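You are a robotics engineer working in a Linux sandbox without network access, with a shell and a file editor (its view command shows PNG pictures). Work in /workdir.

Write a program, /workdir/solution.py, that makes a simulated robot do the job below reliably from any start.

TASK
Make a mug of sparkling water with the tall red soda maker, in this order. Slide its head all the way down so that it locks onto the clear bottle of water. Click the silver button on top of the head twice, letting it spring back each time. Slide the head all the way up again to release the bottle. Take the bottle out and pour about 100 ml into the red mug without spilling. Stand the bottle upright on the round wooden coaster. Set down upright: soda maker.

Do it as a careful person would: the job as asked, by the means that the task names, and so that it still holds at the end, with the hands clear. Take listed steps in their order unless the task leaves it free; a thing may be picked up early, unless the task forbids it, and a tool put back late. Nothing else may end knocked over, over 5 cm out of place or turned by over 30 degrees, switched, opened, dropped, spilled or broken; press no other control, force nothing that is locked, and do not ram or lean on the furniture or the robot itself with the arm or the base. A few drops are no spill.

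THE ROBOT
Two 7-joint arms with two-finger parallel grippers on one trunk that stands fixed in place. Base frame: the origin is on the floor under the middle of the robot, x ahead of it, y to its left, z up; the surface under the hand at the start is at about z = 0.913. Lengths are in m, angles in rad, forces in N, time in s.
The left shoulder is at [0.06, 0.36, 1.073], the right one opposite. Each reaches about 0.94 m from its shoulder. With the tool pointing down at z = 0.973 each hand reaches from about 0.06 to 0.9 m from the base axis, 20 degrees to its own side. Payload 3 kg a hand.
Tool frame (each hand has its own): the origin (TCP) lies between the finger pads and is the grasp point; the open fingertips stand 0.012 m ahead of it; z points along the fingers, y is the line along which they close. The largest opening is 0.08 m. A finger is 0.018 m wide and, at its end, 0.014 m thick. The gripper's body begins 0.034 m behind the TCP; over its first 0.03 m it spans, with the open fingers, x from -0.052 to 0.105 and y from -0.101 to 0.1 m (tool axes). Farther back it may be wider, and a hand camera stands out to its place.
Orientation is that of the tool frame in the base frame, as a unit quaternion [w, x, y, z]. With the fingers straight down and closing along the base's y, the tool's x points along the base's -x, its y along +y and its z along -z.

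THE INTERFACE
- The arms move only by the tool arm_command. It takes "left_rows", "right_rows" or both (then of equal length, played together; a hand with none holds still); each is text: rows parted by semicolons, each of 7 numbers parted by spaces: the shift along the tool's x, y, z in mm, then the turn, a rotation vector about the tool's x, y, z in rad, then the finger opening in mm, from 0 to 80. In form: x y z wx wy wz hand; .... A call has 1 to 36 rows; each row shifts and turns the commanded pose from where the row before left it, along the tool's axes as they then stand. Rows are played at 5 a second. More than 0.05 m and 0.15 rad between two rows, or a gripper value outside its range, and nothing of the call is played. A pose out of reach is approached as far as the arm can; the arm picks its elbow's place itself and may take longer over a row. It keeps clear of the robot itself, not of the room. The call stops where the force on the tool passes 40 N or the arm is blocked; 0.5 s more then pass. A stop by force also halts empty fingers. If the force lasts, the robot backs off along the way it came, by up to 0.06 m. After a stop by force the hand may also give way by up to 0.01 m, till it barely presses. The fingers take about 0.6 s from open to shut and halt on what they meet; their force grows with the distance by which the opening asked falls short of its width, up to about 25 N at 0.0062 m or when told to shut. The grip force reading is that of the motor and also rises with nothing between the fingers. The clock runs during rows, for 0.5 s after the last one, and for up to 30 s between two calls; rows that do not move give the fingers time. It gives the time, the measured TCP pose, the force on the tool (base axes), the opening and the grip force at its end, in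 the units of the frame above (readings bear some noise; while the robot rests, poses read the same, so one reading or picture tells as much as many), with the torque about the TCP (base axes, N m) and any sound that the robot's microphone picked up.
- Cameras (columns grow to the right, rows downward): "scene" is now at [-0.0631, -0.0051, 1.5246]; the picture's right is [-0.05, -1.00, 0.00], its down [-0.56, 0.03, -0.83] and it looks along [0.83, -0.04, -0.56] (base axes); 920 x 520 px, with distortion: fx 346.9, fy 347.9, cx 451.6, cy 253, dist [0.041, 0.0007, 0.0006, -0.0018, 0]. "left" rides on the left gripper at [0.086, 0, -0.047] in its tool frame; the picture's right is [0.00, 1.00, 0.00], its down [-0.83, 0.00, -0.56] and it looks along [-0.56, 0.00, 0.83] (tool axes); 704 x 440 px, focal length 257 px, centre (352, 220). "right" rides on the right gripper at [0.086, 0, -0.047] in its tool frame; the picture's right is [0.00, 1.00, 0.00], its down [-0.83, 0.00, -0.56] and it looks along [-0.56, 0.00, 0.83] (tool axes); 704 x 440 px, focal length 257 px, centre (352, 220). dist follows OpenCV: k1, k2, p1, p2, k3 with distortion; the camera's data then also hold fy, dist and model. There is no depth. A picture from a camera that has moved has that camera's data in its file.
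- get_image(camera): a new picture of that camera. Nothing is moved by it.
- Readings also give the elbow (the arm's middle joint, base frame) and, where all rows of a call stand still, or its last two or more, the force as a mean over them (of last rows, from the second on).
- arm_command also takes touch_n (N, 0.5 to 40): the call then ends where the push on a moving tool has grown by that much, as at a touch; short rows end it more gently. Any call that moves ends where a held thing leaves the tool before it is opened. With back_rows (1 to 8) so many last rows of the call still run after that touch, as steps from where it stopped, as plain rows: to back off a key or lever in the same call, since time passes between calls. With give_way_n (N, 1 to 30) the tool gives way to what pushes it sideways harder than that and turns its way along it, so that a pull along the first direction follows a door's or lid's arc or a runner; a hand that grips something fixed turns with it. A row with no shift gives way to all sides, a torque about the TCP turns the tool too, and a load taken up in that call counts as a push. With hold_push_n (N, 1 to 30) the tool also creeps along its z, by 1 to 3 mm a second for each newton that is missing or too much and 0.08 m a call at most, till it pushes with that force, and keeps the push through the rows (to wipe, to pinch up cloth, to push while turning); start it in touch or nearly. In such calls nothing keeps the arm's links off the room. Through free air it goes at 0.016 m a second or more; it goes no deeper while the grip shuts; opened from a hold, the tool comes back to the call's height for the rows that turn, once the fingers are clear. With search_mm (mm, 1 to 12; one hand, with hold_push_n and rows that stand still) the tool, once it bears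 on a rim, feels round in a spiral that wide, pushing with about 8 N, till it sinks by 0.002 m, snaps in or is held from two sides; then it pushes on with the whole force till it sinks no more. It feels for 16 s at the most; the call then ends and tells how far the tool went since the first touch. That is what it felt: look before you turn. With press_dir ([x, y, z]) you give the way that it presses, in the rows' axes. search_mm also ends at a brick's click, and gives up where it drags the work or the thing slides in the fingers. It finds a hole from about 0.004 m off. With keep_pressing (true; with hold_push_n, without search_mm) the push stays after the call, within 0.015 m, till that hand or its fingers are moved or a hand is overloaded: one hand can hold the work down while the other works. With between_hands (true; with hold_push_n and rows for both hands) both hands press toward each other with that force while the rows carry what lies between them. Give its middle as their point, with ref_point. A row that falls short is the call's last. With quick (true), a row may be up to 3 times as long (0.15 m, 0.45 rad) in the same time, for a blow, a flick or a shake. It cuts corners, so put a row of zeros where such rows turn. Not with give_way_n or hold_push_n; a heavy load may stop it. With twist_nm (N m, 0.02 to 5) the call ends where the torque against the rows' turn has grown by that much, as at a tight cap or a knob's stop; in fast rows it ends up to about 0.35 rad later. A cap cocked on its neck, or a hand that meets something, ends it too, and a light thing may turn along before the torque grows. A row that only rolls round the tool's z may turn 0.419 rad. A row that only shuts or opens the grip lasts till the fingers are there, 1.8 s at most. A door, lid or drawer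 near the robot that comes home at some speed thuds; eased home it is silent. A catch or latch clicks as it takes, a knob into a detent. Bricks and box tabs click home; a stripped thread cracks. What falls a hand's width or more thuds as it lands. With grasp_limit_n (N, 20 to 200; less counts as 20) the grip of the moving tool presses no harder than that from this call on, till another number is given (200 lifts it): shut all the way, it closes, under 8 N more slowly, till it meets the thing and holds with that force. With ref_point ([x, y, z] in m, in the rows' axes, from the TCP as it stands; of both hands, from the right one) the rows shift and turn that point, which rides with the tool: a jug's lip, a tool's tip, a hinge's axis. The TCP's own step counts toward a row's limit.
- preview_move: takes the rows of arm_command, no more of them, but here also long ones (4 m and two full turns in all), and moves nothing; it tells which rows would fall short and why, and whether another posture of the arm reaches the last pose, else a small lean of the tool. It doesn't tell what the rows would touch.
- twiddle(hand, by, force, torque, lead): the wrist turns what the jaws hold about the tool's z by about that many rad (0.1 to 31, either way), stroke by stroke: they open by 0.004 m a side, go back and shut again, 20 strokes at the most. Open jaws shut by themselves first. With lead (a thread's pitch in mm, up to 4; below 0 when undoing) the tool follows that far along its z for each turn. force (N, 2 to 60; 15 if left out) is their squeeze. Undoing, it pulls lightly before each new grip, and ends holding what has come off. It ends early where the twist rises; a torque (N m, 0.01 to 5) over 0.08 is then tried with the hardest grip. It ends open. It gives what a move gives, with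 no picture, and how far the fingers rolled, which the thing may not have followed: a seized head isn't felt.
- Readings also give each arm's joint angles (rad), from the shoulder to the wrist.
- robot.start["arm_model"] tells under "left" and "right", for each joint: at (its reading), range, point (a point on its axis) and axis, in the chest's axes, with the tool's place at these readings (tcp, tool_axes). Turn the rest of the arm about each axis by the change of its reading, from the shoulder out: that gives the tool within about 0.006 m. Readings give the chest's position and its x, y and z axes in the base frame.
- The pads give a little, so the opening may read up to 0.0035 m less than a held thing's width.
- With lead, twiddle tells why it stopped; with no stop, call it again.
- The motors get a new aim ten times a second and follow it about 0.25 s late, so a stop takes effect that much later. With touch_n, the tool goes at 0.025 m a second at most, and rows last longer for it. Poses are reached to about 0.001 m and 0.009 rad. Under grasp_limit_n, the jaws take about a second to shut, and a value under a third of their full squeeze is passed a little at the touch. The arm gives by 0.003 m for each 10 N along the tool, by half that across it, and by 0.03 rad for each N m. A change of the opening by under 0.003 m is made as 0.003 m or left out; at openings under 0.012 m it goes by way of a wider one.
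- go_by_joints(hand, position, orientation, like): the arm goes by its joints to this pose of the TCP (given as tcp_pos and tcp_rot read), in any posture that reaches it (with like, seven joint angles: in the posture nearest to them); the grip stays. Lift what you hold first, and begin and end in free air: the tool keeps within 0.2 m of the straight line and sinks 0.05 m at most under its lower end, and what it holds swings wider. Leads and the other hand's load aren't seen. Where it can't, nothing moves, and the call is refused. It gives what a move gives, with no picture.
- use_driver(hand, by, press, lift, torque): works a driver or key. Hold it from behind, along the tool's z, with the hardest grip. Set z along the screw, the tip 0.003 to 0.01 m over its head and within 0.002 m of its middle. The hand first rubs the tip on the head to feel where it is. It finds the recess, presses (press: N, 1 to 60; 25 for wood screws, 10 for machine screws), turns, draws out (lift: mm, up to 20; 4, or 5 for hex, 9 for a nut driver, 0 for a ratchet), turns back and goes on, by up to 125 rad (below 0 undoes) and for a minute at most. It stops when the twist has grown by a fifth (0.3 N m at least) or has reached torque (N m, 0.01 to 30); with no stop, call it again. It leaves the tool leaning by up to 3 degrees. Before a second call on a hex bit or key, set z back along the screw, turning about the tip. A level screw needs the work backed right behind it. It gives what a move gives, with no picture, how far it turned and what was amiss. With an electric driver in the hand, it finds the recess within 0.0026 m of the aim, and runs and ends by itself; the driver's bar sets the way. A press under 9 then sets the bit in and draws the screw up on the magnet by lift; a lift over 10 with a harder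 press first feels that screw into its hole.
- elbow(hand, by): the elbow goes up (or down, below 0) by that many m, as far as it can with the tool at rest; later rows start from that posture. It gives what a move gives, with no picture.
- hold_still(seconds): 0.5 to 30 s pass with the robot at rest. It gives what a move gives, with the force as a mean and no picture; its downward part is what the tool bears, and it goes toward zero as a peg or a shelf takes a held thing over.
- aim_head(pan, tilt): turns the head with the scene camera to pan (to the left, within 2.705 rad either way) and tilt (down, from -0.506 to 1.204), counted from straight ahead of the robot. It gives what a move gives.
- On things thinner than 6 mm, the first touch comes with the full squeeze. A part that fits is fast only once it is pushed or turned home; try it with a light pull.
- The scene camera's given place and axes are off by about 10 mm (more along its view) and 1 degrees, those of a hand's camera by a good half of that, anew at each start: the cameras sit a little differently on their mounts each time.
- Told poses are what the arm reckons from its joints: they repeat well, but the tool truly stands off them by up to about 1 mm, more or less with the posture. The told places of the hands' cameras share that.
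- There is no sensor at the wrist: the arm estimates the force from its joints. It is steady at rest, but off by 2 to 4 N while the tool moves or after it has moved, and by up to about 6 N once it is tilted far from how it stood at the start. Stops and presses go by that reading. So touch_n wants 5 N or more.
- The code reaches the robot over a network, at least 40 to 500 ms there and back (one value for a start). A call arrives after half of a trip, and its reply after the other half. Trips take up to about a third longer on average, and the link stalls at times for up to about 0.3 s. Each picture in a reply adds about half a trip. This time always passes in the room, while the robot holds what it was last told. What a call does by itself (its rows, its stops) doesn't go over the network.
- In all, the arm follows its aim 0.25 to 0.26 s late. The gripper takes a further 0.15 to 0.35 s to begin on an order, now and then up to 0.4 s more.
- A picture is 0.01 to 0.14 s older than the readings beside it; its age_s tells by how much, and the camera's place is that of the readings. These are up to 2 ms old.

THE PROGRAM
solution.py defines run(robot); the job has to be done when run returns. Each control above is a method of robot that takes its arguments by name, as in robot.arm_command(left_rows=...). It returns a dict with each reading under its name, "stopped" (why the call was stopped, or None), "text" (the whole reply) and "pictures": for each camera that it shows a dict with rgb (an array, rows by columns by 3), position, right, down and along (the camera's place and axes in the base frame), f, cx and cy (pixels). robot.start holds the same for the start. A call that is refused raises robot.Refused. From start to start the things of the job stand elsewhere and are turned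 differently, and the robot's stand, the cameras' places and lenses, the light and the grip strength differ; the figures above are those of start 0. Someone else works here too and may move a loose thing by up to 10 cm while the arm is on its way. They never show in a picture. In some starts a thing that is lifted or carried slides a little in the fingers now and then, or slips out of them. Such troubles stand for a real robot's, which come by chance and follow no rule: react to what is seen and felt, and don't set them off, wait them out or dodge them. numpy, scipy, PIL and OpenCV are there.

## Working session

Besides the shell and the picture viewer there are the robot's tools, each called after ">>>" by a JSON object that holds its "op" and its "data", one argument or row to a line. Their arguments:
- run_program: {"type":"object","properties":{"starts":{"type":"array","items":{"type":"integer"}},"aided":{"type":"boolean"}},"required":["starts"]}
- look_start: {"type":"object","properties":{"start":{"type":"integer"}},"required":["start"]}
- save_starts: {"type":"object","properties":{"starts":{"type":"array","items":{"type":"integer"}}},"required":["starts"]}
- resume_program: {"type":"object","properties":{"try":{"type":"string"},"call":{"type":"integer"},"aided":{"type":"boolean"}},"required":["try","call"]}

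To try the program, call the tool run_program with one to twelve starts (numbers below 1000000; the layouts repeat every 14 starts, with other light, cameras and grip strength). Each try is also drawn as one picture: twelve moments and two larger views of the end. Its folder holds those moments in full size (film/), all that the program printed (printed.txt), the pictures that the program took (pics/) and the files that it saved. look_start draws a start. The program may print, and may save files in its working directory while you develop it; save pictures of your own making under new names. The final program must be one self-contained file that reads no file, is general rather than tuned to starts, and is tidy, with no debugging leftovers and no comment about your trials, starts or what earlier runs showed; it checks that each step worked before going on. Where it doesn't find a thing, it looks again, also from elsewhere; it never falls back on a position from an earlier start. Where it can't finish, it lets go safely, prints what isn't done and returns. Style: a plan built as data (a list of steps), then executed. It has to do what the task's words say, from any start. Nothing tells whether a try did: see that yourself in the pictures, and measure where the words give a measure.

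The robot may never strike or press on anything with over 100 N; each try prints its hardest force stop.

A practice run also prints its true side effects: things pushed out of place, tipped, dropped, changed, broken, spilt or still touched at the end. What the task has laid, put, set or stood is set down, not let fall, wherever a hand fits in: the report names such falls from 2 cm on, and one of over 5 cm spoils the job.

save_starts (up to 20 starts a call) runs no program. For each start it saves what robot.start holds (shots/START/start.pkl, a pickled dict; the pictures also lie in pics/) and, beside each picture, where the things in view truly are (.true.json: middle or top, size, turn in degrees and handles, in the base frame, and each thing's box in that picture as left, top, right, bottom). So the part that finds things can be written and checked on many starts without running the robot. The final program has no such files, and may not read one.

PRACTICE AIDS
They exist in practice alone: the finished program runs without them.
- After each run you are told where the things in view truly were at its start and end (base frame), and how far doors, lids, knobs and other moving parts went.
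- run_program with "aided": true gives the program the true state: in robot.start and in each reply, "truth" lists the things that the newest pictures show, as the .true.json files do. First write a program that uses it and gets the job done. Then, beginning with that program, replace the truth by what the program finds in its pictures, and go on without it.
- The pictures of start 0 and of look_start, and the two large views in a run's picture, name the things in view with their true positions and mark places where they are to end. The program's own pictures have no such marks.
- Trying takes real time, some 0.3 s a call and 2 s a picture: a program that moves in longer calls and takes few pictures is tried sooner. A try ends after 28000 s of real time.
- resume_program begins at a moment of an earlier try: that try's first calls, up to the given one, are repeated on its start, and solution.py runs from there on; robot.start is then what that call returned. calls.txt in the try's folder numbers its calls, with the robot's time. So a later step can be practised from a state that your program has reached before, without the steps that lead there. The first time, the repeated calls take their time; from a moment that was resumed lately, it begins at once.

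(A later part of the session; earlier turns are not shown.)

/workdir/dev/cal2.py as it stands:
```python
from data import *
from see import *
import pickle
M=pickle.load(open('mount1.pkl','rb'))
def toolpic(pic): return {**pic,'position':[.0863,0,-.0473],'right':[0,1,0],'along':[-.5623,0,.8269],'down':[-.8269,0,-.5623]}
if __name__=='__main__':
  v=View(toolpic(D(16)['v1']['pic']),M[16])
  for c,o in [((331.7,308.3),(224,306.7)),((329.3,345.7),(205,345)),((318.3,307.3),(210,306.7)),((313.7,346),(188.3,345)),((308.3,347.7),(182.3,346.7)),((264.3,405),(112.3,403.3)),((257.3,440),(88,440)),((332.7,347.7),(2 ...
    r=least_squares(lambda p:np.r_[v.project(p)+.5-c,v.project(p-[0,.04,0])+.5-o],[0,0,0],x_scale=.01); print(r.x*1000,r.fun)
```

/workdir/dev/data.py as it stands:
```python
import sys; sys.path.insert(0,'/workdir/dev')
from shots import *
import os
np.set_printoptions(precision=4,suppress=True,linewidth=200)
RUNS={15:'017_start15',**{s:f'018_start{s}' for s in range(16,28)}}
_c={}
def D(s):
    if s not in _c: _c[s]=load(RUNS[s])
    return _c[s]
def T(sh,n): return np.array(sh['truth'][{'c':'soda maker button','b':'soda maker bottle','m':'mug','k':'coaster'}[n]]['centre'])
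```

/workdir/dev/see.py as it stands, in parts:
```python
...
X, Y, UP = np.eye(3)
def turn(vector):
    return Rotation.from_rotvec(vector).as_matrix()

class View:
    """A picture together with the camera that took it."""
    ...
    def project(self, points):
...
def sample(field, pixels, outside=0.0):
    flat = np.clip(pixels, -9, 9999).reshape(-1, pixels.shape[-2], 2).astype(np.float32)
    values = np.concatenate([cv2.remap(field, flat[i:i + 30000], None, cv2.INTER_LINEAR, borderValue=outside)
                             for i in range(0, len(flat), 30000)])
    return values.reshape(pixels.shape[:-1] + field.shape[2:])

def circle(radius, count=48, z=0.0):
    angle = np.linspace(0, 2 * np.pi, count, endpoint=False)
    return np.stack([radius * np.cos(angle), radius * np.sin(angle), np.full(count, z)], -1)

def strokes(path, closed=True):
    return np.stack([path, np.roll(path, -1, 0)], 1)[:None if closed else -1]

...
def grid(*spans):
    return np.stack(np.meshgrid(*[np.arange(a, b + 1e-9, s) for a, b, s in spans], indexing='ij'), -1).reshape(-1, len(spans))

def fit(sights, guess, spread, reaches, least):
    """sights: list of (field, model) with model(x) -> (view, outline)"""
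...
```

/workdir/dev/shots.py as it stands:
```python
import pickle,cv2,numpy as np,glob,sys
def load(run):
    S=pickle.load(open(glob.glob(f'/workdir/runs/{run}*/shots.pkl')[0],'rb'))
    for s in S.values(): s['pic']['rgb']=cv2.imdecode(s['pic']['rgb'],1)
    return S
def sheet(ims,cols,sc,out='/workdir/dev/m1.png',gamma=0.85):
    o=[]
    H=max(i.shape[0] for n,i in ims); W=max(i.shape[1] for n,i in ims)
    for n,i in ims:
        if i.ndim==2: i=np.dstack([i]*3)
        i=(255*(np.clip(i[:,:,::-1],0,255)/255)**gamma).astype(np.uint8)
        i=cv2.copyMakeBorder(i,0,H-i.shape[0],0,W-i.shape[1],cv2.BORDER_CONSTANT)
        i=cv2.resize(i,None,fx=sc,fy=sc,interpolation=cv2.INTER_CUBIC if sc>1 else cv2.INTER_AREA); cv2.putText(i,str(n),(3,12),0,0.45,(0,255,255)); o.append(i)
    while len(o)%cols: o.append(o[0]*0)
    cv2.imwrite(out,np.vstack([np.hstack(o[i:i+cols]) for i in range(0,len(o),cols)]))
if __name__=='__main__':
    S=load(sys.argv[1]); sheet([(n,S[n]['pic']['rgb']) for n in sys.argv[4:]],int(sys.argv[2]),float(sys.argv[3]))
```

View /workdir/dev/m1.png

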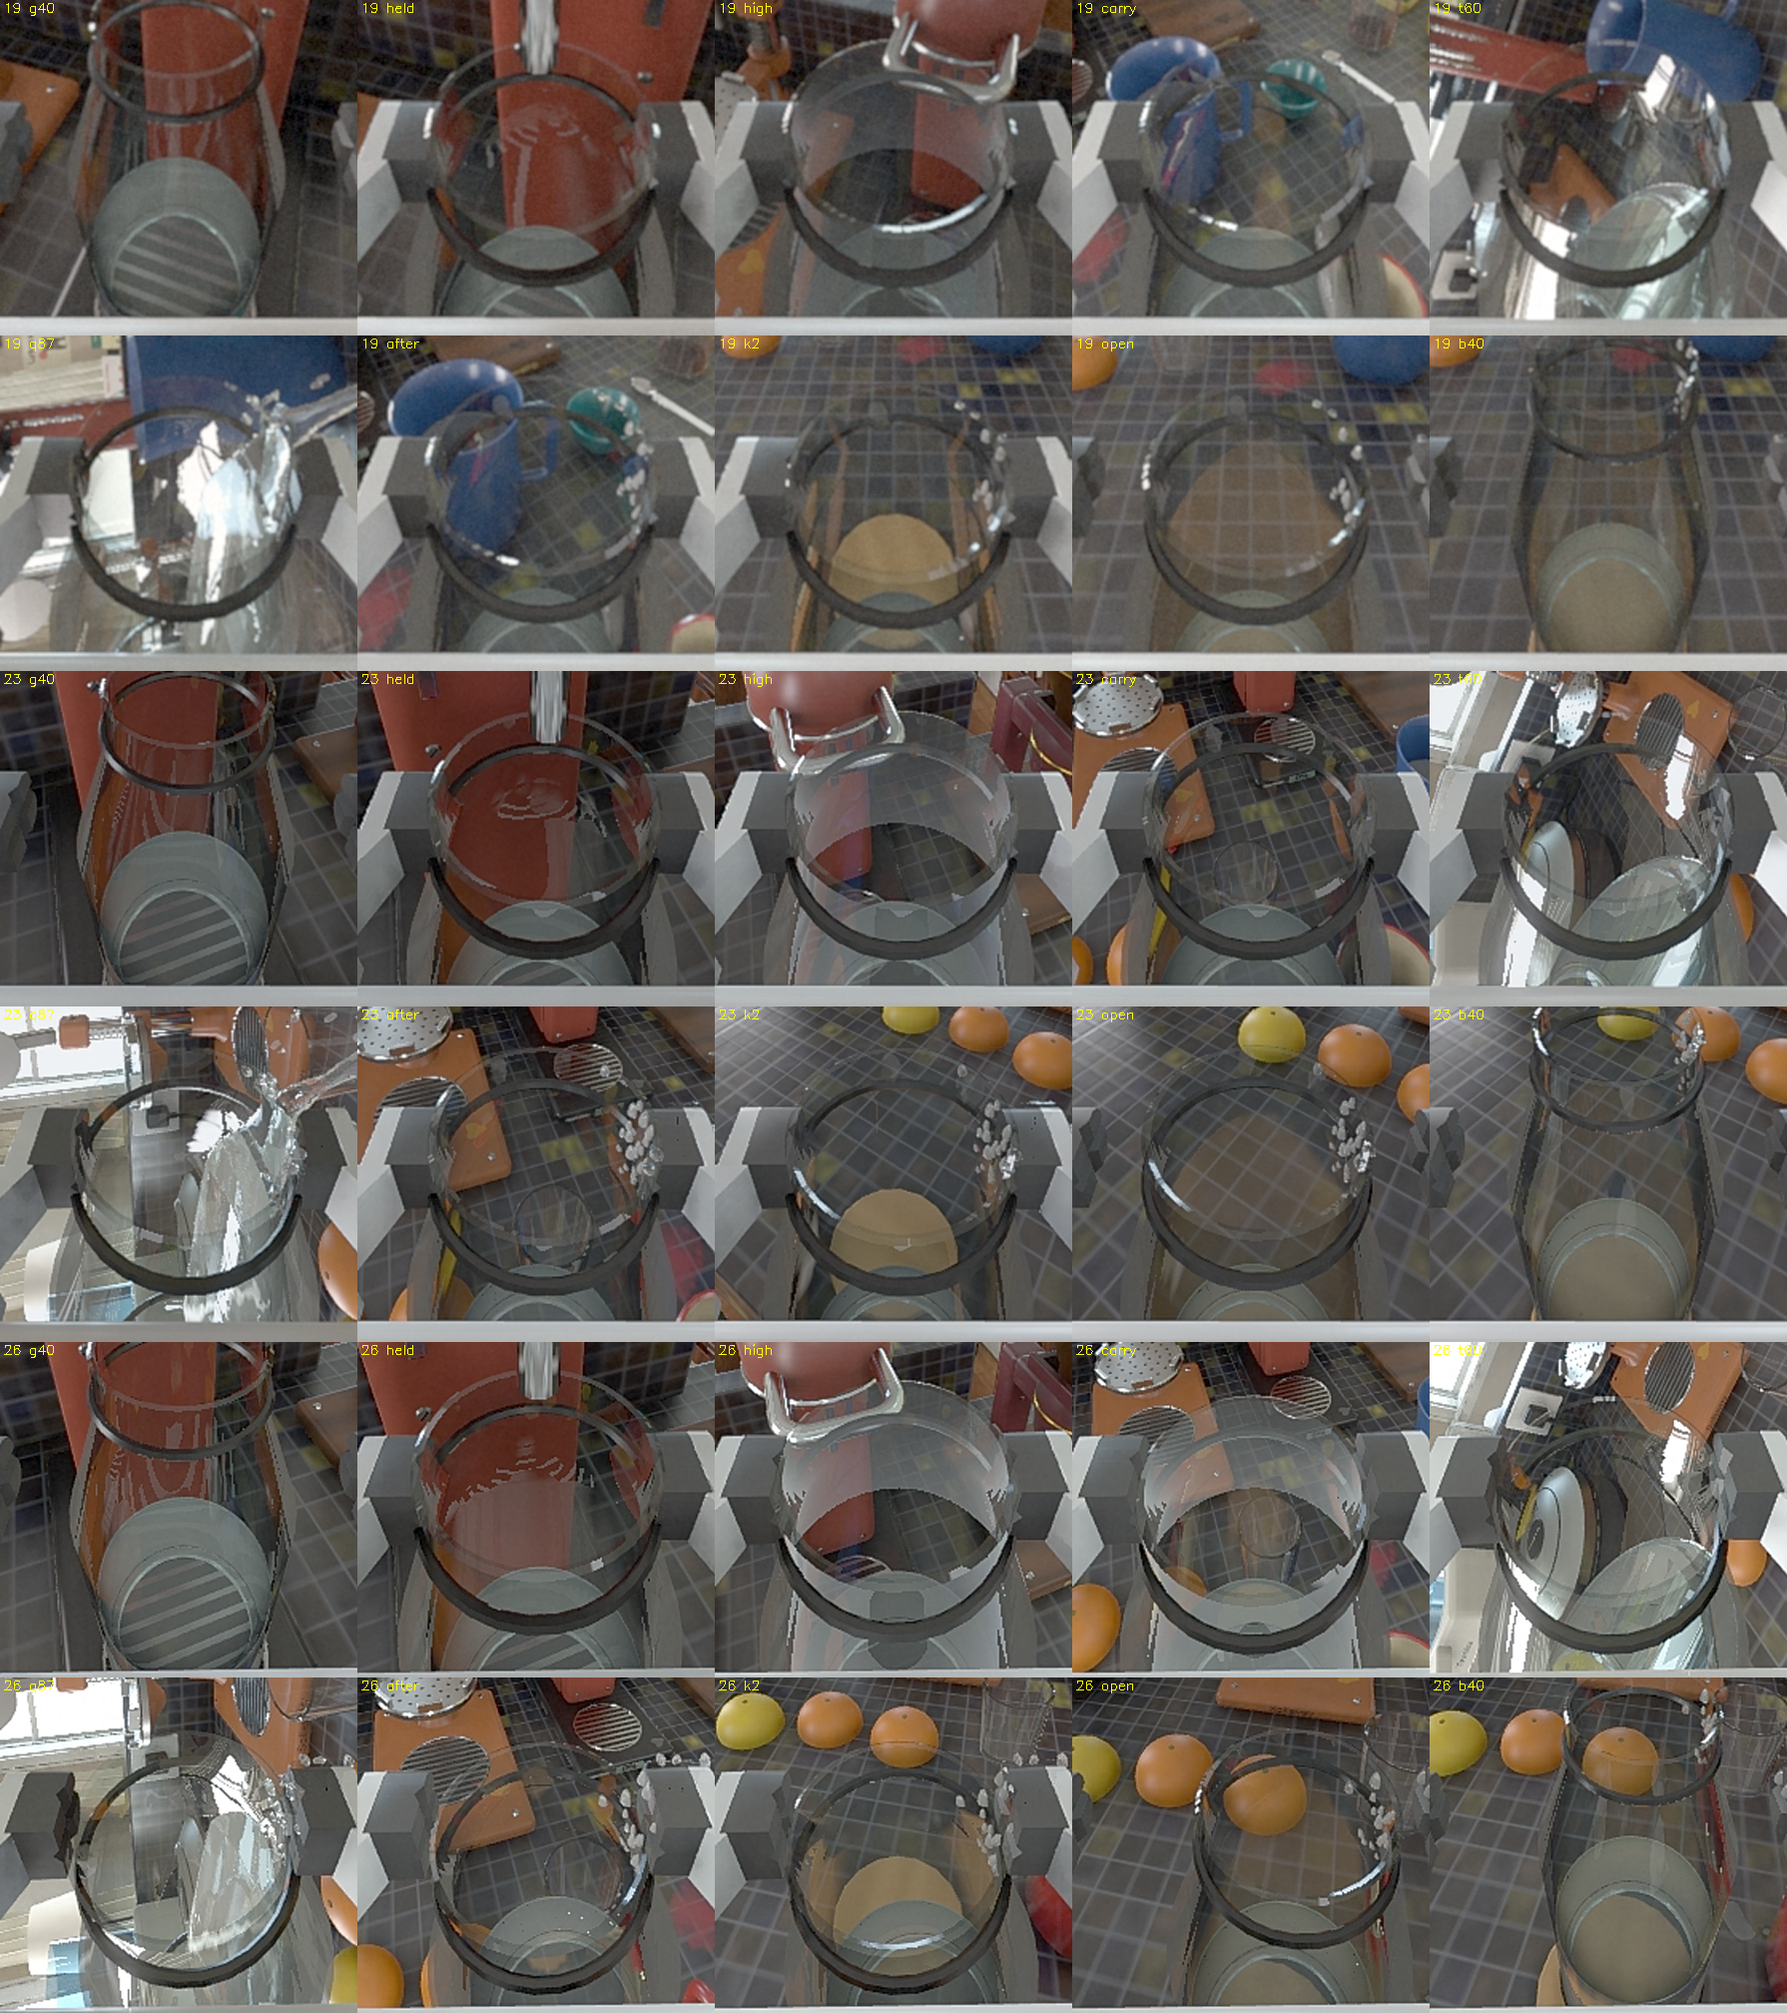

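```bash
cd /workdir; for s in 17 18 19 20 25 26 27; do echo "== $s"; python - <<EOF
import re,ast
prev=None; on=False
for l in open('runs/018_start$s/log.txt'):
    m=re.match(r'(\S+) (\S+) (\S+) (\[.*?\]) (\S+) (.*)',l)
    if m[1]=='grip': on=True
    if not on: continue
    v=ast.literal_eval(m[4])
    if prev is None or max(abs(a-b) for a,b in zip(v,prev))>2 or m[1]=='set': print(m[1],m[2],m[3],v,m[5],end=' | ')
    prev=v
print()
EOF
done; python - <<'EOF'
import sys; sys.path.insert(0,'/workdir/dev')
from data import *
for s in (17,18,19,20,25,26,27):
    print(s,[(n,D(s)[n]['truth']['soda maker bottle']['tilt']) for n in ['held','high','carry','t60','t72','p75','q87','after','k1','k2','open']])
EOF
```

```text
== 17
grip 58.1 1.1404 [-97, 0, 5] 0.05 | t60 95.3 1.2126 [-102, 0, 9] 0.0493 | set 106.5 1.1318 [-102, 1, 9] 0.0493 | b 108.9 1.1309 [-102, 1, 51] 0.0799 | b 110.1 1.1314 [-102, 2, 111] 0.0799 | 
== 18
grip 65.3 1.1413 [-98, 0, 4] 0.0498 | carry 75.8 1.3172 [-104, 0, 4] 0.0494 | stop 102.3 1.0932 [-105, 4, 10] 0.05 | k1 113.8 1.2525 [-108, 0, 8] 0.0494 | set 119.5 1.139 [-109, 1, 9] 0.0494 | b 122.2 1.1385 [-109, 0, 50] 0.08 | b 123.8 1.1389 [-109, 0, 110] 0.08 | 
== 19
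grip 63.9 1.141 [-98, 1, 3] 0.0495 | k1 111.5 1.2477 [-102, 0, 3] 0.0495 | set 117.7 1.1306 [-102, 0, 3] 0.0495 | b 120.3 1.13 [-101, 0, 41] 0.08 | b 121.8 1.1302 [-101, -1, 101] 0.08 | 
== 20
grip 65.8 1.1421 [-99, 0, 4] 0.0497 | out 70.7 1.1478 [-105, -1, 15] 0.0493 | t0 111.2 1.2587 [-108, 0, 18] 0.0493 | set 120.6 1.1369 [-108, 1, 15] 0.0493 | b 123.3 1.1372 [-108, 16, 44] 0.0799 | b 124.6 1.1371 [-108, 16, 104] 0.0799 | 
== 25
grip 63.2 1.1405 [-97, 1, 6] 0.05 | t60 100.4 1.2135 [-100, 0, 11] 0.0493 | set 112.8 1.131 [-100, 1, 11] 0.0493 | b 115.0 1.1306 [-101, 0, 55] 0.0801 | b 116.5 1.1306 [-101, 0, 115] 0.0801 | 
== 26
grip 74.2 1.1408 [-98, 0, 4] 0.0494 | high 81.9 1.3149 [-102, -1, 4] 0.0494 | carry 86.2 1.3157 [-108, -1, 4] 0.0494 | t72 93.0 1.1522 [-110, 4, 7] 0.0498 | p 111.6 1.0958 [-110, 9, 14] 0.05 | t0 128.0 1.2576 [-114, 6, 13] 0.0496 | set 136.4 1.1456 [-115, 6, 10] 0.0496 | b 139.7 1.1457 [-117, 11, 51] 0.0799 | b 141.7 1.1452 [-116, 10, 112] 0.0799 | 
== 27
grip 62.1 1.1424 [-99, 0, 4] 0.0494 | carry 71.7 1.3146 [-104, 0, 3] 0.0494 | set 113.5 1.1329 [-104, 0, 3] 0.0494 | b 116.1 1.1336 [-105, 3, 40] 0.0802 | b 117.7 1.1325 [-104, 3, 100] 0.0802 | 
17 [('held', 0), ('high', 1), ('carry', 0), ('t60', 59), ('t72', 71), ('p75', 75), ('q87', 86), ('after', 2), ('k1', 2), ('k2', 2), ('open', 0)]
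18 [('held', 0), ('high', 0), ('carry', 0), ('t60', 59), ('t72', 72), ('p75', 75), ('q87', 87), ('after', 4), ('k1', 2), ('k2', 2), ('open', 0)]
19 [('held', 0), ('high', 0), ('carry', 0), ('t60', 60), ('t72', 72), ('p75', 75), ('q87', 87), ('after', 1), ('k1', 0), ('k2', 0), ('open', 0)]
20 [('held', 0), ('high', 0), ('carry', 1), ('t60', 59), ('t72', 72), ('p75', 75), ('q87', 87), ('after', 1), ('k1', 1), ('k2', 1), ('open', 0)]
25 [('held', 0), ('high', 0), ('carry', 1), ('t60', 59), ('t72', 71), ('p75', 74), ('q87', 86), ('after', 3), ('k1', 3), ('k2', 3), ('open', 0)]
26 [('held', 0), ('high', 0), ('carry', 1), ('t60', 60), ('t72', 69), ('p75', 72), ('q87', 80), ('after', 5), ('k1', 5), ('k2', 5), ('open', 0)]
27 [('held', 0), ('high', 0), ('carry', 0), ('t60', 60), ('t72', 72), ('p75', 75), ('q87', 87), ('after', 0), ('k1', 0), ('k2', 0), ('open', 0)]
```

```bash
cd /workdir/dev; cat >> see.py <<'EOF'

def ramp(value, low, high):
    return np.clip((value - low) / (high - low), 0, 1)

def colours(view):
    r, g, b = np.log(cv2.GaussianBlur(view.rgb, (0, 0), 0.7) + 4).transpose(2, 0, 1)
    warm, yellow = r - g, g - b
    red = ramp(warm, 0.3, 0.5) * ramp(0.62 * warm - yellow, -0.07, 0.07)
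    tan = ramp(warm, 0.08, 0.18) * ramp(warm, 0.55, 0.42) * ramp(yellow, 0.15, 0.27) * ramp(yellow, 0.85, 0.7)
    cream = ramp(warm, 0.42, 0.3) * ramp(warm, -0.15, -0.05) * ramp(yellow, 0.04, 0.14) * ramp(yellow, 0.8, 0.6)
    grey = ramp(np.hypot(warm, yellow), 0.4, 0.22) * ramp(g, np.log(45), np.log(80))
    return dict(red=red, tan=tan, cream=cream, grey=grey, not_red=1 - red, not_tan=1 - tan, mug=np.maximum(red, cream))

def disc(radius, z=0.0):
    return np.concatenate([circle(radius, 12, z), circle(radius / 2, 6, z)])

COASTER = [('tan', disc(0.038)), ('not_tan', circle(0.06, 20))]
MUG = [('cream', disc(0.028)), ('red', circle(0.040, 24)), ('mug', disc(0.02, -0.08)), ('not_red', circle(0.062, 20))]
HEAD = [('grey', disc(0.012)), ('red', circle(0.027, 16, -0.007))]
MAKER = HEAD + [('red', grid((.05, .05, 1), (-.025, .025, .01), (-.27, -.09, .03))),
                ('not_red', grid((.05, .05, 1), (-.06, .06, .12), (-.27, 0, .03))),
                ('not_red', grid((0, 0, 1), (-.02, .02, .02), (-.39, -.35, .01)))]

def search(view, pattern, places):
    fields = colours(view)
    score = np.prod([sample(fields[k], view.project(places[:, None] + p)).mean(1) for k, p in pattern], 0)
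    top = score >= 0.95 * score.max()
    top &= np.linalg.norm(places - places[score.argmax()], axis=1) < 0.03
    return places[top].mean(0), score.max(), score
EOF
cat > t1.py <<'EOF'
from data import *
from see import *
import pickle,time
L,Xs=pickle.load(open('mount2.pkl','rb'))
for s in RUNS:
    S=D(s); row=[]
    for n in ['scene','scene3','scene6']:
        if n not in S: continue
        v=View(S[n]['pic']); t=time.time()
        for k,pat,pl in [('k',COASTER,grid((.15,.65,.006),(-.55,.55,.006),(.919,.919,1))),('m',MUG,grid((.15,.65,.005),(-.55,.55,.005),(1.008,1.008,1))),('c',MAKER,grid((.55,1.05,.008),(-.55,.55,.005),(1.301,1.301,1)))]:
            if n!='scene' and k=='c' or n=='scene6' and k=='k': continue
            p,sc,score=search(v,pat,pl); tr=T(S[n],k)
            if k=='m': tr[:2]+=Xs[s][6:]
            row.append('%s %.2f/%.2f %s'%(k,sc,score[np.linalg.norm(pl-p,axis=1)>.1].max(),np.round((p-tr)[:2]*1000).astype(int).tolist()))
    print(s,' | '.join(row),round(time.time()-t,1))
EOF
python t1.py
```

```text
15 k 1.00/0.61 [24, 12] | m 0.53/0.04 [8, 2] | c 0.67/0.32 [62, -12] | k 1.00/0.59 [24, 12] | m 0.52/0.04 [8, 2] | m 0.50/0.04 [8, 2] 0.4
16 k 1.00/0.53 [-19, -21] | m 0.54/0.04 [-2, -5] | c 0.58/0.22 [-74, -5] | k 1.00/0.55 [-19, -21] | m 0.55/0.04 [-2, -5] | m 0.50/0.04 [-2, -5] 0.4
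17 k 1.00/0.44 [-2, -20] | m 0.67/0.06 [2, -15] | c 0.55/0.49 [130, 5] | k 1.00/0.42 [-2, -20] | m 0.66/0.05 [2, -15] | m 0.07/0.01 [167, -615] 0.4
18 k 1.00/0.61 [-15, -17] | m 0.64/0.02 [-19, -12] | c 0.67/0.26 [-43, -22] | k 1.00/0.59 [-15, -17] | m 0.65/0.02 [-19, -12] | m 0.64/0.02 [-19, -12] 0.6
19 k 0.99/0.51 [-17, 3] | m 0.53/0.02 [-12, 1] | c 0.71/0.23 [-38, 15] | k 0.99/0.52 [-17, 3] | m 0.54/0.07 [-12, 1] | m 0.50/0.05 [-12, 1] 0.4
20 k 1.00/0.39 [-22, -9] | m 0.40/0.03 [-9, -14] | c 0.59/0.32 [6, -5] | k 1.00/0.39 [-23, -10] | m 0.39/0.08 [-11, -17] | m 0.40/0.11 [-12, -16] 0.5
21 k 0.99/0.75 [14, 0] | m 0.44/0.03 [13, -10] | c 0.70/0.41 [74, -18] | k 1.00/0.77 [14, 0] | m 0.44/0.03 [10, -10] | m 0.12/0.03 [15, -13] 0.3
22 k 1.00/0.53 [-13, -9] | m 0.69/0.02 [-7, -4] | c 0.69/0.28 [-30, -2] | k 1.00/0.54 [-13, -9] | m 0.68/0.02 [-7, -4] | m 0.46/0.02 [-7, -4] 0.3
23 k 1.00/0.55 [0, -5] | m 0.47/0.02 [1, -4] | c 0.64/0.22 [-18, 0] | k 1.00/0.57 [0, -5] | m 0.41/0.04 [-3, -2] | m 0.42/0.05 [-4, -1] 0.3
24 k 1.00/0.62 [4, 13] | m 0.56/0.04 [2, 8] | c 0.70/0.29 [4, 8] | k 1.00/0.61 [3, 14] | m 0.57/0.04 [2, 8] | m 0.56/0.04 [2, 8] 0.3
25 k 1.00/0.40 [25, 6] | m 0.50/0.01 [21, 6] | c 0.49/0.32 [23, 2] | k 1.00/0.41 [25, 6] | m 0.52/0.01 [21, 6] | m 0.42/0.02 [21, 6] 0.5
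26 k 0.98/0.73 [2, 15] | m 0.53/0.05 [9, 16] | c 0.64/0.28 [14, 20] | k 0.98/0.75 [1, 13] | m 0.51/0.08 [9, 16] | m 0.10/0.08 [87, -1] 0.5
27 k 1.00/0.59 [3, -14] | m 0.53/0.06 [6, -2] | c 0.45/0.26 [-74, -11] | k 1.00/0.56 [2, -15] | m 0.54/0.06 [6, -2] | m 0.45/0.02 [6, -2] 0.4
```

```bash
cd /workdir/dev; cat > t2.py <<'EOF'
from data import *
from see import *
import pickle
M=pickle.load(open('mount3.pkl','rb'))
ims=[]
for s,n,z in [(16,'v1',1.313),(16,'v2',1.313),(23,'v2',1.313),(23,'v4',1.268)]:
    sh=D(s)[n]; v=View(sh['pic'],M[s]); c=T(sh,'c')
    xs=np.arange(.14,-.11,-.0005); ys=np.arange(.08,-.08,-.0005)
    P=np.stack(np.broadcast_arrays(c[0]+xs[:,None],c[1]+ys[None],z),-1)
    im=sample(v.rgb,v.project(P))
    im[::20,::20]=(0,255,0); im[280,160]=255; im[280,::4]=(0,255,255); im[::4,160]=(0,255,255)
    ims.append((f'{s}{n}',im))
# nozzle: vertical plane through the axis
for s,n in [(16,'g40'),(16,'g110')]:
    sh=D(s)[n]; v=View(sh['pic'],M[s]); c=T(sh,'c'); r=sh['pose'][1][:,1]
    zs=np.arange(1.25,1.0,-.0005); ys=np.arange(-.08,.08,.0005)
    P=c*[1,1,0]+zs[:,None,None]*UP+ys[None,:,None]*r
    im=sample(v.rgb,v.project(P))*1.5; im[::20,::20]=(0,255,0); im[200,::4]=(0,255,255); ims.append((f'{s}{n}',im))
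sheet(ims,6,1)
EOF
python t2.py
```

```text
(no output)
```

View /workdir/dev/m1.png

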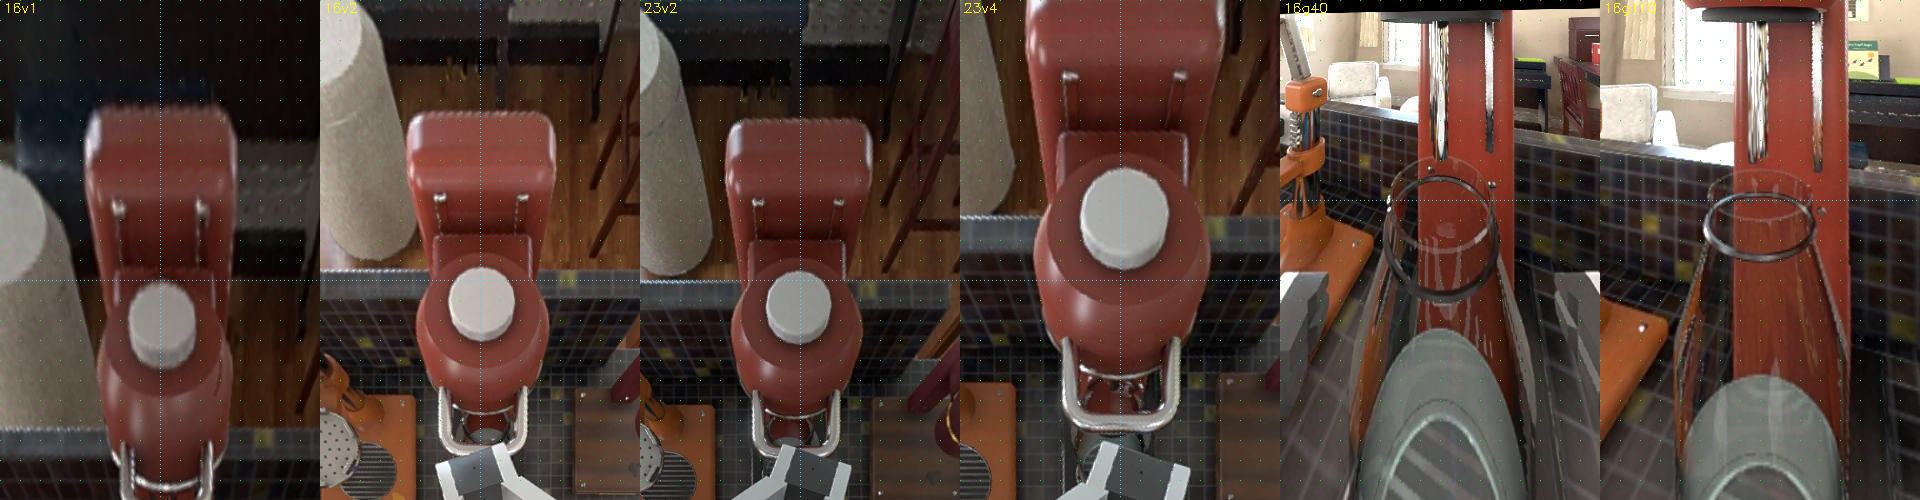

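```bash
cd /workdir/dev; cat > t3.py <<'EOF'
from data import *
from see import *
import pickle,time
M=pickle.load(open('mount3.pkl','rb'))
def ring_parts(view,centre,axes,R,rho):
    line=centre+circle(R,60)@axes.T
    across=np.cross(np.roll(line,-1,0)-np.roll(line,1,0),line-view.origin)
    across*=rho/np.linalg.norm(across,axis=1,keepdims=True)
    return line,across
def ring_outline(view,centre,axes,R,rho):
    line,across=ring_parts(view,centre,axes,R,rho)
    return np.concatenate([strokes(line+across),strokes(line-across)[:,::-1]])
def light(v): return np.log(cv2.GaussianBlur(v.rgb.mean(2),(0,0),.7)+8)
if __name__=='__main__':
  ims=[]
  for n in ['g110','g40','g15','held','carry','b100','b40']:
    E=[]
    for s in RUNS:
        if n not in D(s): continue
        sh=D(s)[n]; v=View(sh['pic'],M[s]); c=T(sh,'b')+.095*UP
        if sh['truth']['soda maker bottle']['tilt']>0: continue
        x,q=fit([(light(v),lambda x:(v,ring_outline(v,c+x[:3],np.eye(3),.0265+x[3],.0017+x[4])))],np.zeros(5),np.array([.005,.005,.005,.002,.001]),[5,3,2],.05)
        E.append(np.r_[sh['pose'][1].T@x[:3]*1000,x[3:]*1000,q])
        if s in(16,23) and n in('g110','g40','held','carry','b100'):
            im=cv2.resize(v.rgb*1.5,None,fx=2,fy=2,interpolation=cv2.INTER_CUBIC); uv=(v.project(ring_outline(v,c+x[:3],np.eye(3),.0265+x[3],.0017+x[4]).mean(1))+.5)*2
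            for i,p in enumerate(uv): cv2.circle(im,(int(p[0]),int(p[1])),0,(0,255,0) if i<60 else (255,255,0))
            u=uv.mean(0).astype(int); ims.append((n,im[max(0,u[1]-170):u[1]+170,u[0]-180:u[0]+180]))
    print(n,np.mean(E,0).round(2),np.std(E,0).round(2))
  sheet(ims,5,1)
EOF
python t3.py
```

```text
g110 [ 0.14 -1.03 -0.06  0.23 -1.97  0.64] [0.37 1.16 0.29 0.32 0.84 0.08]
g40 [ 1.1   0.27  0.66  0.18 -0.88  0.55] [0.55 0.75 0.45 0.56 0.28 0.06]
g15 [ 0.38  0.28  0.44  0.06 -0.28  0.57] [0.43 0.31 0.46 0.13 0.06 0.06]
held [ 0.29  0.14  0.58  0.02 -0.25  0.53] [0.33 0.6  0.54 0.14 0.06 0.07]
carry [ 0.3  -0.    0.72 -0.   -0.26  0.57] [0.24 0.36 0.47 0.09 0.06 0.09]
b100 [-0.14 -0.26 -0.16  0.03 -1.09  0.57] [0.6  1.12 0.4  0.29 0.84 0.08]
b40 [-0.07  0.55  0.31 -0.2  -0.53  0.58] [0.29 0.39 0.32 0.18 0.28 0.07]
```

View /workdir/dev/m1.png

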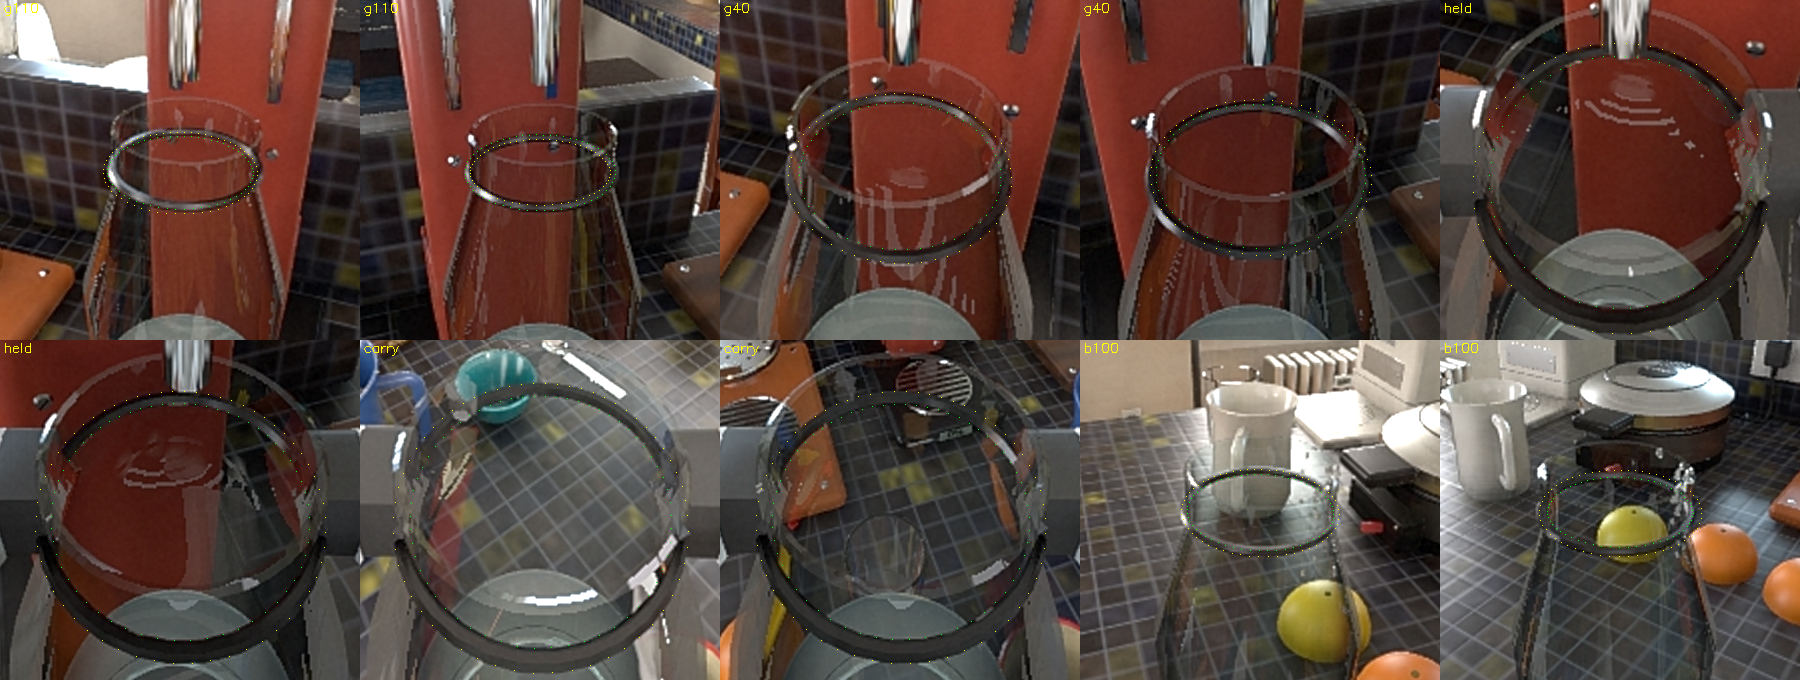

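```bash
cd /workdir/dev; cat > t4.py <<'EOF'
from t3 import *
R_,RHO=.0265,.0015
def ring_scan(v,centres,axes,mode):
    f=np.log(cv2.GaussianBlur(v.rgb,(0,0),.8)+8)
    line,across=ring_parts(v,centres.mean(0),axes,R_,RHO)
    off=line-centres.mean(0)
    if mode=='dark':
        f=f.mean(2)
        a,m,b=(sample(f,v.project(centres[:,None]+off+k*across),np.nan) for k in(-1.6,0,1.6))
        return np.nan_to_num(np.clip(a-m,-.15,.3)+np.clip(b-m,-.15,.3)).mean(1)
    if mode=='edge':
        a,a2,b2,b=(sample(f,v.project(centres[:,None]+off+k*across),np.nan) for k in(-1.5,-.5,.5,1.5))
        n=lambda d:np.minimum(np.linalg.norm(d,axis=-1),.5)
        return np.nan_to_num(np.sqrt(n(a-a2)*n(b-b2))-.5*n(a2-b2)).mean(1)
    if mode=='dark2':
        f=f.max(2)
        a,a2,b2,b=(sample(f,v.project(centres[:,None]+off+k*across),np.nan) for k in(-1.5,-.5,.5,1.5))
        return np.nan_to_num(np.clip(a-a2,-.1,.2)+np.clip(b-b2,-.1,.2)).mean(1)
if __name__=='__main__':
 for mode in ['dark','dark2','edge']:
  for n in ['g110','g40','g15','open','b40','b100']:
    E=[]
    for s in RUNS:
        if n not in D(s): continue
        sh=D(s)[n]; v=View(sh['pic'],M[s]); c=T(sh,'b')+.095*UP
        pl=c+grid((-.025,.025,.0008),(-.025,.025,.0008),(.0003,.0003,1)); sc=ring_scan(v,pl,np.eye(3),mode); p=pl[sc.argmax()]
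        E.append((np.linalg.norm(p-c)*1000,sc.max(),sc[np.linalg.norm(pl-p,axis=1)>.006].max()/sc.max()))
    E=np.array(E); print(mode,n,'err',np.sort(E[:,0])[-3:].round(1),'score',np.sort(E[:,1])[:3].round(2),'second',np.sort(E[:,2])[-3:].round(2))
EOF
python t4.py
```

```text
dark g110 err [5.8 5.8 7. ] score [0.17 0.19 0.19] second [0.89 0.95 0.97]
dark g40 err [19.5 19.6 20.6] score [0.21 0.21 0.22] second [0.97 0.98 0.98]
dark g15 err [ 3.5  6.2 13. ] score [0.2  0.22 0.23] second [0.75 0.84 0.94]
dark open err [1.4 1.9 1.9] score [0.26 0.28 0.28] second [0.73 0.78 0.8 ]
dark b40 err [ 2.3 17.9 18.1] score [0.22 0.23 0.27] second [0.77 0.88 0.98]
dark b100 err [ 7.9 11.  13. ] score [0.18 0.21 0.22] second [0.95 0.97 0.98]
dark2 g110 err [3.  3.7 4.7] score [0.15 0.17 0.17] second [0.84 0.94 0.94]
dark2 g40 err [2.2 2.3 2.4] score [0.2 0.2 0.2] second [0.58 0.61 0.62]
dark2 g15 err [1.6 1.6 1.7] score [0.21 0.22 0.22] second [0.55 0.57 0.58]
dark2 open err [1.2 1.2 1.4] score [0.19 0.2  0.21] second [0.66 0.69 0.83]
dark2 b40 err [ 1.7  4.5 18.1] score [0.18 0.18 0.2 ] second [0.83 0.89 0.89]
dark2 b100 err [ 4.6  7.9 16.8] score [0.13 0.14 0.17] second [0.93 0.99 0.99]
edge g110 err [2.6 2.6 3.3] score [0.25 0.27 0.27] second [0.58 0.59 0.61]
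edge g40 err [1.7 2.  2.3] score [0.23 0.23 0.24] second [0.7  0.7  0.78]
edge g15 err [1.2 1.6 1.6] score [0.22 0.23 0.23] second [0.74 0.77 0.8 ]
edge open err [1.6 1.6 3.7] score [0.17 0.2  0.21] second [0.85 0.85 0.9 ]
edge b40 err [ 1.6  1.9 16.7] score [0.16 0.17 0.18] second [0.92 0.93 0.98]
edge b100 err [3.3 3.3 4.2] score [0.16 0.18 0.2 ] second [0.91 0.93 0.94]
```

```bash
cd /workdir/dev; cat > t5.py <<'EOF'
from t3 import *
from cal2 import toolpic
R_,RHO=.0265,.0015
def ring_score(v,f,centres,axes):
    line,across=ring_parts(v,centres.mean(0),axes,R_,RHO)
    off=line-centres.mean(0)
    mid=v.project(centres[:,None]+off); step=v.project(line+across)-v.project(line)
    a,a2,b2,b=(sample(f,mid+k*step,np.nan) for k in(-1.5,-.5,.5,1.5))
    n=lambda d:np.minimum(np.linalg.norm(d,axis=-1),.5)
    dark=np.clip(a.max(-1)-a2.max(-1),-.1,.2)+np.clip(b.max(-1)-b2.max(-1),-.1,.2)
    return np.nan_to_num(dark+np.sqrt(n(a-a2)*n(b-b2))-.5*n(a2-b2)).mean(1)
def lf(v): return np.log(cv2.GaussianBlur(v.rgb,(0,0),.8)+8)
UPR=np.array([[0,0,1],[0,-1,0],[1,0,0.]])  # ring axes in tool frame, columns
def track(v,c0,span=.012):
    f=lf(v); best=(-9,)
    pl=c0+grid((-span,span/3,.001),(-.001,.001,.001),(-span,span,.001))
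    sc=ring_score(v,f,pl,UPR); c=pl[sc.argmax()]
    f1=np.log(cv2.GaussianBlur(v.rgb.max(2),(0,0),.7)+8)
    x,q=fit([(f1,lambda x:(v,ring_outline(v,c+x[:3],turn([0,x[3],x[4]])@UPR,R_,RHO)))],np.zeros(5),np.array([.003,.002,.003,.05,.05]),[4,3,2],.05)
    return c+x[:3],x[3:],q,sc.max()
if __name__=='__main__':
  for n in ['g110','g40','g15','open','b40','b100']:
    E=[]
    for s in RUNS:
        if n not in D(s): continue
        sh=D(s)[n]; v=View(sh['pic'],M[s]); c=T(sh,'b')+.095*UP
        pl=c+grid((-.025,.025,.001),(-.025,.025,.001),(.0003,.0003,1)); sc=ring_score(v,lf(v),pl,np.eye(3)); p=pl[sc.argmax()]
        E.append((np.linalg.norm(p-c)*1000,sc.max(),sc[np.linalg.norm(pl-p,axis=1)>.006].max()/sc.max()))
    E=np.array(E); print(n,'err',np.sort(E[:,0])[-3:].round(1),'score',np.sort(E[:,1])[:3].round(2),'second',np.sort(E[:,2])[-3:].round(2))
  for s in [16,17,18,20,23,25,26]:
    row=[]
    for n in ['held','high','carry','t60','t72','p75','q83','q87','stop','after','k1','k2']:
        sh=D(s)[n]; v=View(toolpic(sh['pic']),M[s]); t=time.time(); c,w,q,sc=track(v,np.array([-.004,0,.004]),.018); t=time.time()-t
        p,R=sh['pose']; b=R.T@(T(sh,'b')-p); ax=turn([0,*w])@X
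        row.append('%s %s %s q%.1f s%.2f e%s'%(n,np.round(c*1000).astype(int).tolist(),np.round(np.degrees(w)).astype(int).tolist(),q,sc,np.round((c-.095*ax-b)*1000).astype(int).tolist()))
    print(s,' | '.join(row).replace(', ',','),round(t,2))
EOF
python t5.py
```

```text
g110 err [2.3 2.8 3. ] score [0.37 0.38 0.38] second [0.7  0.73 0.73]
g40 err [2.  2.  2.3] score [0.39 0.41 0.41] second [0.59 0.6  0.61]
g15 err [1.  1.  1.4] score [0.43 0.43 0.43] second [0.61 0.64 0.65]
open err [1.  1.  1.4] score [0.37 0.39 0.41] second [0.72 0.76 0.8 ]
b40 err [1.4 1.4 5.8] score [0.31 0.32 0.37] second [0.83 0.95 0.97]
b100 err [ 7.3  9.2 12.4] score [0.26 0.3  0.31] second [0.9  0.91 1.  ]
16 held [-4,0,4] [0,1] q0.7 s0.47 e[1,-1,1] | high [-4,0,4] [0,0] q0.5 s0.37 e[1,-1,1] | carry [-4,0,4] [0,0] q0.7 s0.57 e[0,1,0] | t60 [-4,0,4] [0,0] q0.7 s0.58 e[1,0,0] | t72 [-4,0,4] [0,0] q0.7 s0.57 e[0,0,0] | p75 [-4,0,5] [0,-1] q0.7 s0.53 e[0,1,1] | q83 [-4,0,5] [1,0] q0.8 s0.59 e[0,-1,2] | q87 [-4,0,5] [1,-1] q0.7 s0.57 e[0,1,1] | stop [-4,0,5] [0,0] q0.7 s0.50 e[0,0,2] | after [-4,0,5] [0,0] q0.7 s0.52 e[1,1,0] | k1 [-4,0,5] [0,0] q0.7 s0.45 e[1,0,1] | k2 [-4,0,5] [0,0] q0.7 s0.47 e[1,0,1] 0.2
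17 held [-2,0,4] [0,1] q0.5 s0.35 e[0,-1,0] | high [0,-1,20] [-4,4] q0.3 s0.25 e[3,-8,9] | carry [-3,0,4] [0,-1] q0.6 s0.34 e[0,1,-1] | t60 [-3,0,4] [1,-1] q0.6 s0.47 e[-1,2,1] | t72 [-3,0,4] [1,0] q0.6 s0.51 e[0,0,1] | p75 [-3,0,4] [1,0] q0.6 s0.48 e[-1,-1,2] | q83 [-3,0,5] [2,1] q0.5 s0.46 e[0,-2,3] | q87 [-3,0,5] [1,0] q0.5 s0.46 e[-1,-1,2] | stop [-3,0,5] [1,0] q0.5 s0.46 e[0,0,2] | after [-6,0,5] [2,0] q0.5 s0.35 e[0,-1,0] | k1 [-6,0,5] [2,0] q0.5 s0.33 e[1,-1,0] | k2 [-6,0,5] [2,0] q0.6 s0.39 e[0,0,-1] 0.17
18 held [-3,0,4] [0,1] q0.5 s0.38 e[1,-1,0] | high [-2,0,4] [1,-1] q0.4 s0.29 e[1,0,0] | carry [-9,0,4] [1,0] q0.6 s0.42 e[0,0,1] | t60 [-16,-1,21] [-1,-3] q0.4 s0.31 e[-6,3,15] | t72 [-5,1,8] [-3,2] q0.3 s0.29 e[4,-2,-1] | p75 [-10,0,4] [2,-1] q0.4 s0.30 e[0,2,3] | q83 [-9,0,4] [2,0] q0.4 s0.31 e[1,0,3] | q87 [-7,0,20] [-2,-3] q0.3 s0.30 e[2,4,13] | stop [-13,1,5] [-6,5] q0.4 s0.31 e[-3,-12,-15] | after [-11,1,4] [6,-1] q0.5 s0.39 e[0,-1,4] | k1 [-14,0,5] [5,0] q0.4 s0.39 e[0,1,5] | k2 [-13,0,5] [3,-1] q0.5 s0.40 e[1,1,1] 0.17
20 held [-3,0,5] [0,0] q0.7 s0.51 e[1,1,1] | high [-7,0,14] [-1,-2] q0.6 s0.44 e[4,5,-2] | carry [-9,0,15] [0,1] q0.6 s0.43 e[0,0,1] | t60 [-8,0,15] [1,-1] q0.5 s0.41 e[3,1,2] | t72 [-9,0,15] [1,0] q0.6 s0.47 e[1,-1,1] | p75 [-9,0,15] [0,0] q0.7 s0.54 e[2,0,1] | q83 [-9,0,15] [0,-1] q0.6 s0.58 e[1,1,0] | q87 [-9,0,15] [1,0] q0.6 s0.59 e[1,-1,1] | stop [-9,0,15] [0,0] q0.7 s0.51 e[1,0,0] | after [-12,0,16] [2,-1] q0.6 s0.43 e[0,0,2] | k1 [-9,1,14] [0,-4] q0.6 s0.45 e[3,6,-2] | k2 [-12,0,15] [2,-1] q0.7 s0.50 e[1,0,2] 0.2
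23 held [-3,0,4] [-1,0] q0.7 s0.48 e[-1,1,0] | high [-2,0,4] [-1,-1] q0.5 s0.42 e[1,2,1] | carry [-3,0,4] [-1,1] q0.5 s0.41 e[0,-1,0] | t60 [-3,0,4] [-1,0] q0.6 s0.45 e[0,0,0] | t72 [-3,0,4] [0,0] q0.6 s0.52 e[0,1,1] | p75 [-3,0,4] [0,0] q0.6 s0.48 e[0,1,0] | q83 [-3,0,4] [0,-1] q0.6 s0.55 e[0,2,2] | q87 [-3,0,4] [1,-1] q0.6 s0.54 e[1,1,2] | stop [-3,0,4] [-1,-1] q0.6 s0.47 e[1,3,0] | after [-3,0,4] [-1,0] q0.5 s0.41 e[1,0,0] | k1 [-3,0,4] [0,0] q0.6 s0.43 e[0,0,0] | k2 [-3,0,4] [0,0] q0.7 s0.51 e[0,1,1] 0.18
25 held [-2,0,6] [0,0] q0.6 s0.49 e[0,-1,0] | high [0,0,5] [0,-3] q0.5 s0.39 e[2,5,-1] | carry [-2,0,6] [0,-1] q0.7 s0.59 e[-1,0,0] | t60 [-2,0,6] [1,-2] q0.5 s0.49 e[0,2,1] | t72 [-2,0,6] [0,-1] q0.7 s0.58 e[0,1,2] | p75 [-2,0,6] [0,-1] q0.7 s0.58 e[0,0,1] | q83 [-3,0,6] [1,0] q0.7 s0.60 e[-1,-1,2] | q87 [-2,0,6] [1,-2] q0.7 s0.59 e[0,3,1] | stop [-2,0,6] [1,0] q0.7 s0.57 e[0,0,0] | after [-5,0,6] [3,0] q0.7 s0.48 e[0,-1,-1] | k1 [-5,0,6] [3,0] q0.7 s0.52 e[0,0,1] | k2 [-5,0,6] [4,0] q0.7 s0.55 e[0,-1,1] 0.17
26 held [-4,0,4] [0,0] q0.6 s0.48 e[-1,0,0] | high [-12,0,5] [-5,1] q0.5 s0.38 e[-5,0,-6] | carry [-18,0,5] [-5,0] q0.5 s0.40 e[-5,0,-6] | t60 [-15,0,5] [-1,-4] q0.5 s0.42 e[-1,8,0] | t72 [-15,1,6] [3,-4] q0.6 s0.45 e[0,2,2] | p75 [-15,1,5] [2,-3] q0.6 s0.49 e[0,1,1] | q83 [-14,1,5] [3,-4] q0.6 s0.48 e[1,2,2] | q87 [-19,1,8] [8,0] q0.6 s0.46 e[-4,-9,5] | stop [-18,1,7] [0,0] q0.5 s0.47 e[-3,-9,-9] | after [-20,1,6] [3,-3] q0.7 s0.50 e[-1,-1,-1] | k1 [-18,1,6] [2,-5] q0.6 s0.48 e[2,2,-3] | k2 [-19,1,6] [3,-4] q0.8 s0.61 e[0,0,0] 0.21
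```

```bash
cd /workdir/dev; cat > t6.py <<'EOF'
from t5 import *
ims=[]
for s,n in [(17,'high'),(18,'high'),(18,'carry'),(18,'t60'),(18,'t72'),(18,'q87'),(18,'stop'),(21,'carry'),(21,'t72'),(22,'t72')]:
    sh=D(s)[n]; v=View(toolpic(sh['pic']),M[s]); c,w,q,sc=track(v,np.array([-.004,0,.004]),.018)
    im=cv2.resize(v.rgb*1.2,None,fx=1.6,fy=1.6,interpolation=cv2.INTER_CUBIC); uv=(v.project(ring_outline(v,c,turn([0,*w])@UPR,R_,RHO).mean(1))+.5)*1.6
    for i,p in enumerate(uv): cv2.circle(im,(int(p[0]),int(p[1])),0,(0,255,0),2)
    ims.append((f'{s}{n}',im[380:,380:750]))
sheet(ims,5,1)
EOF
python t6.py
```

```text
(no output)
```

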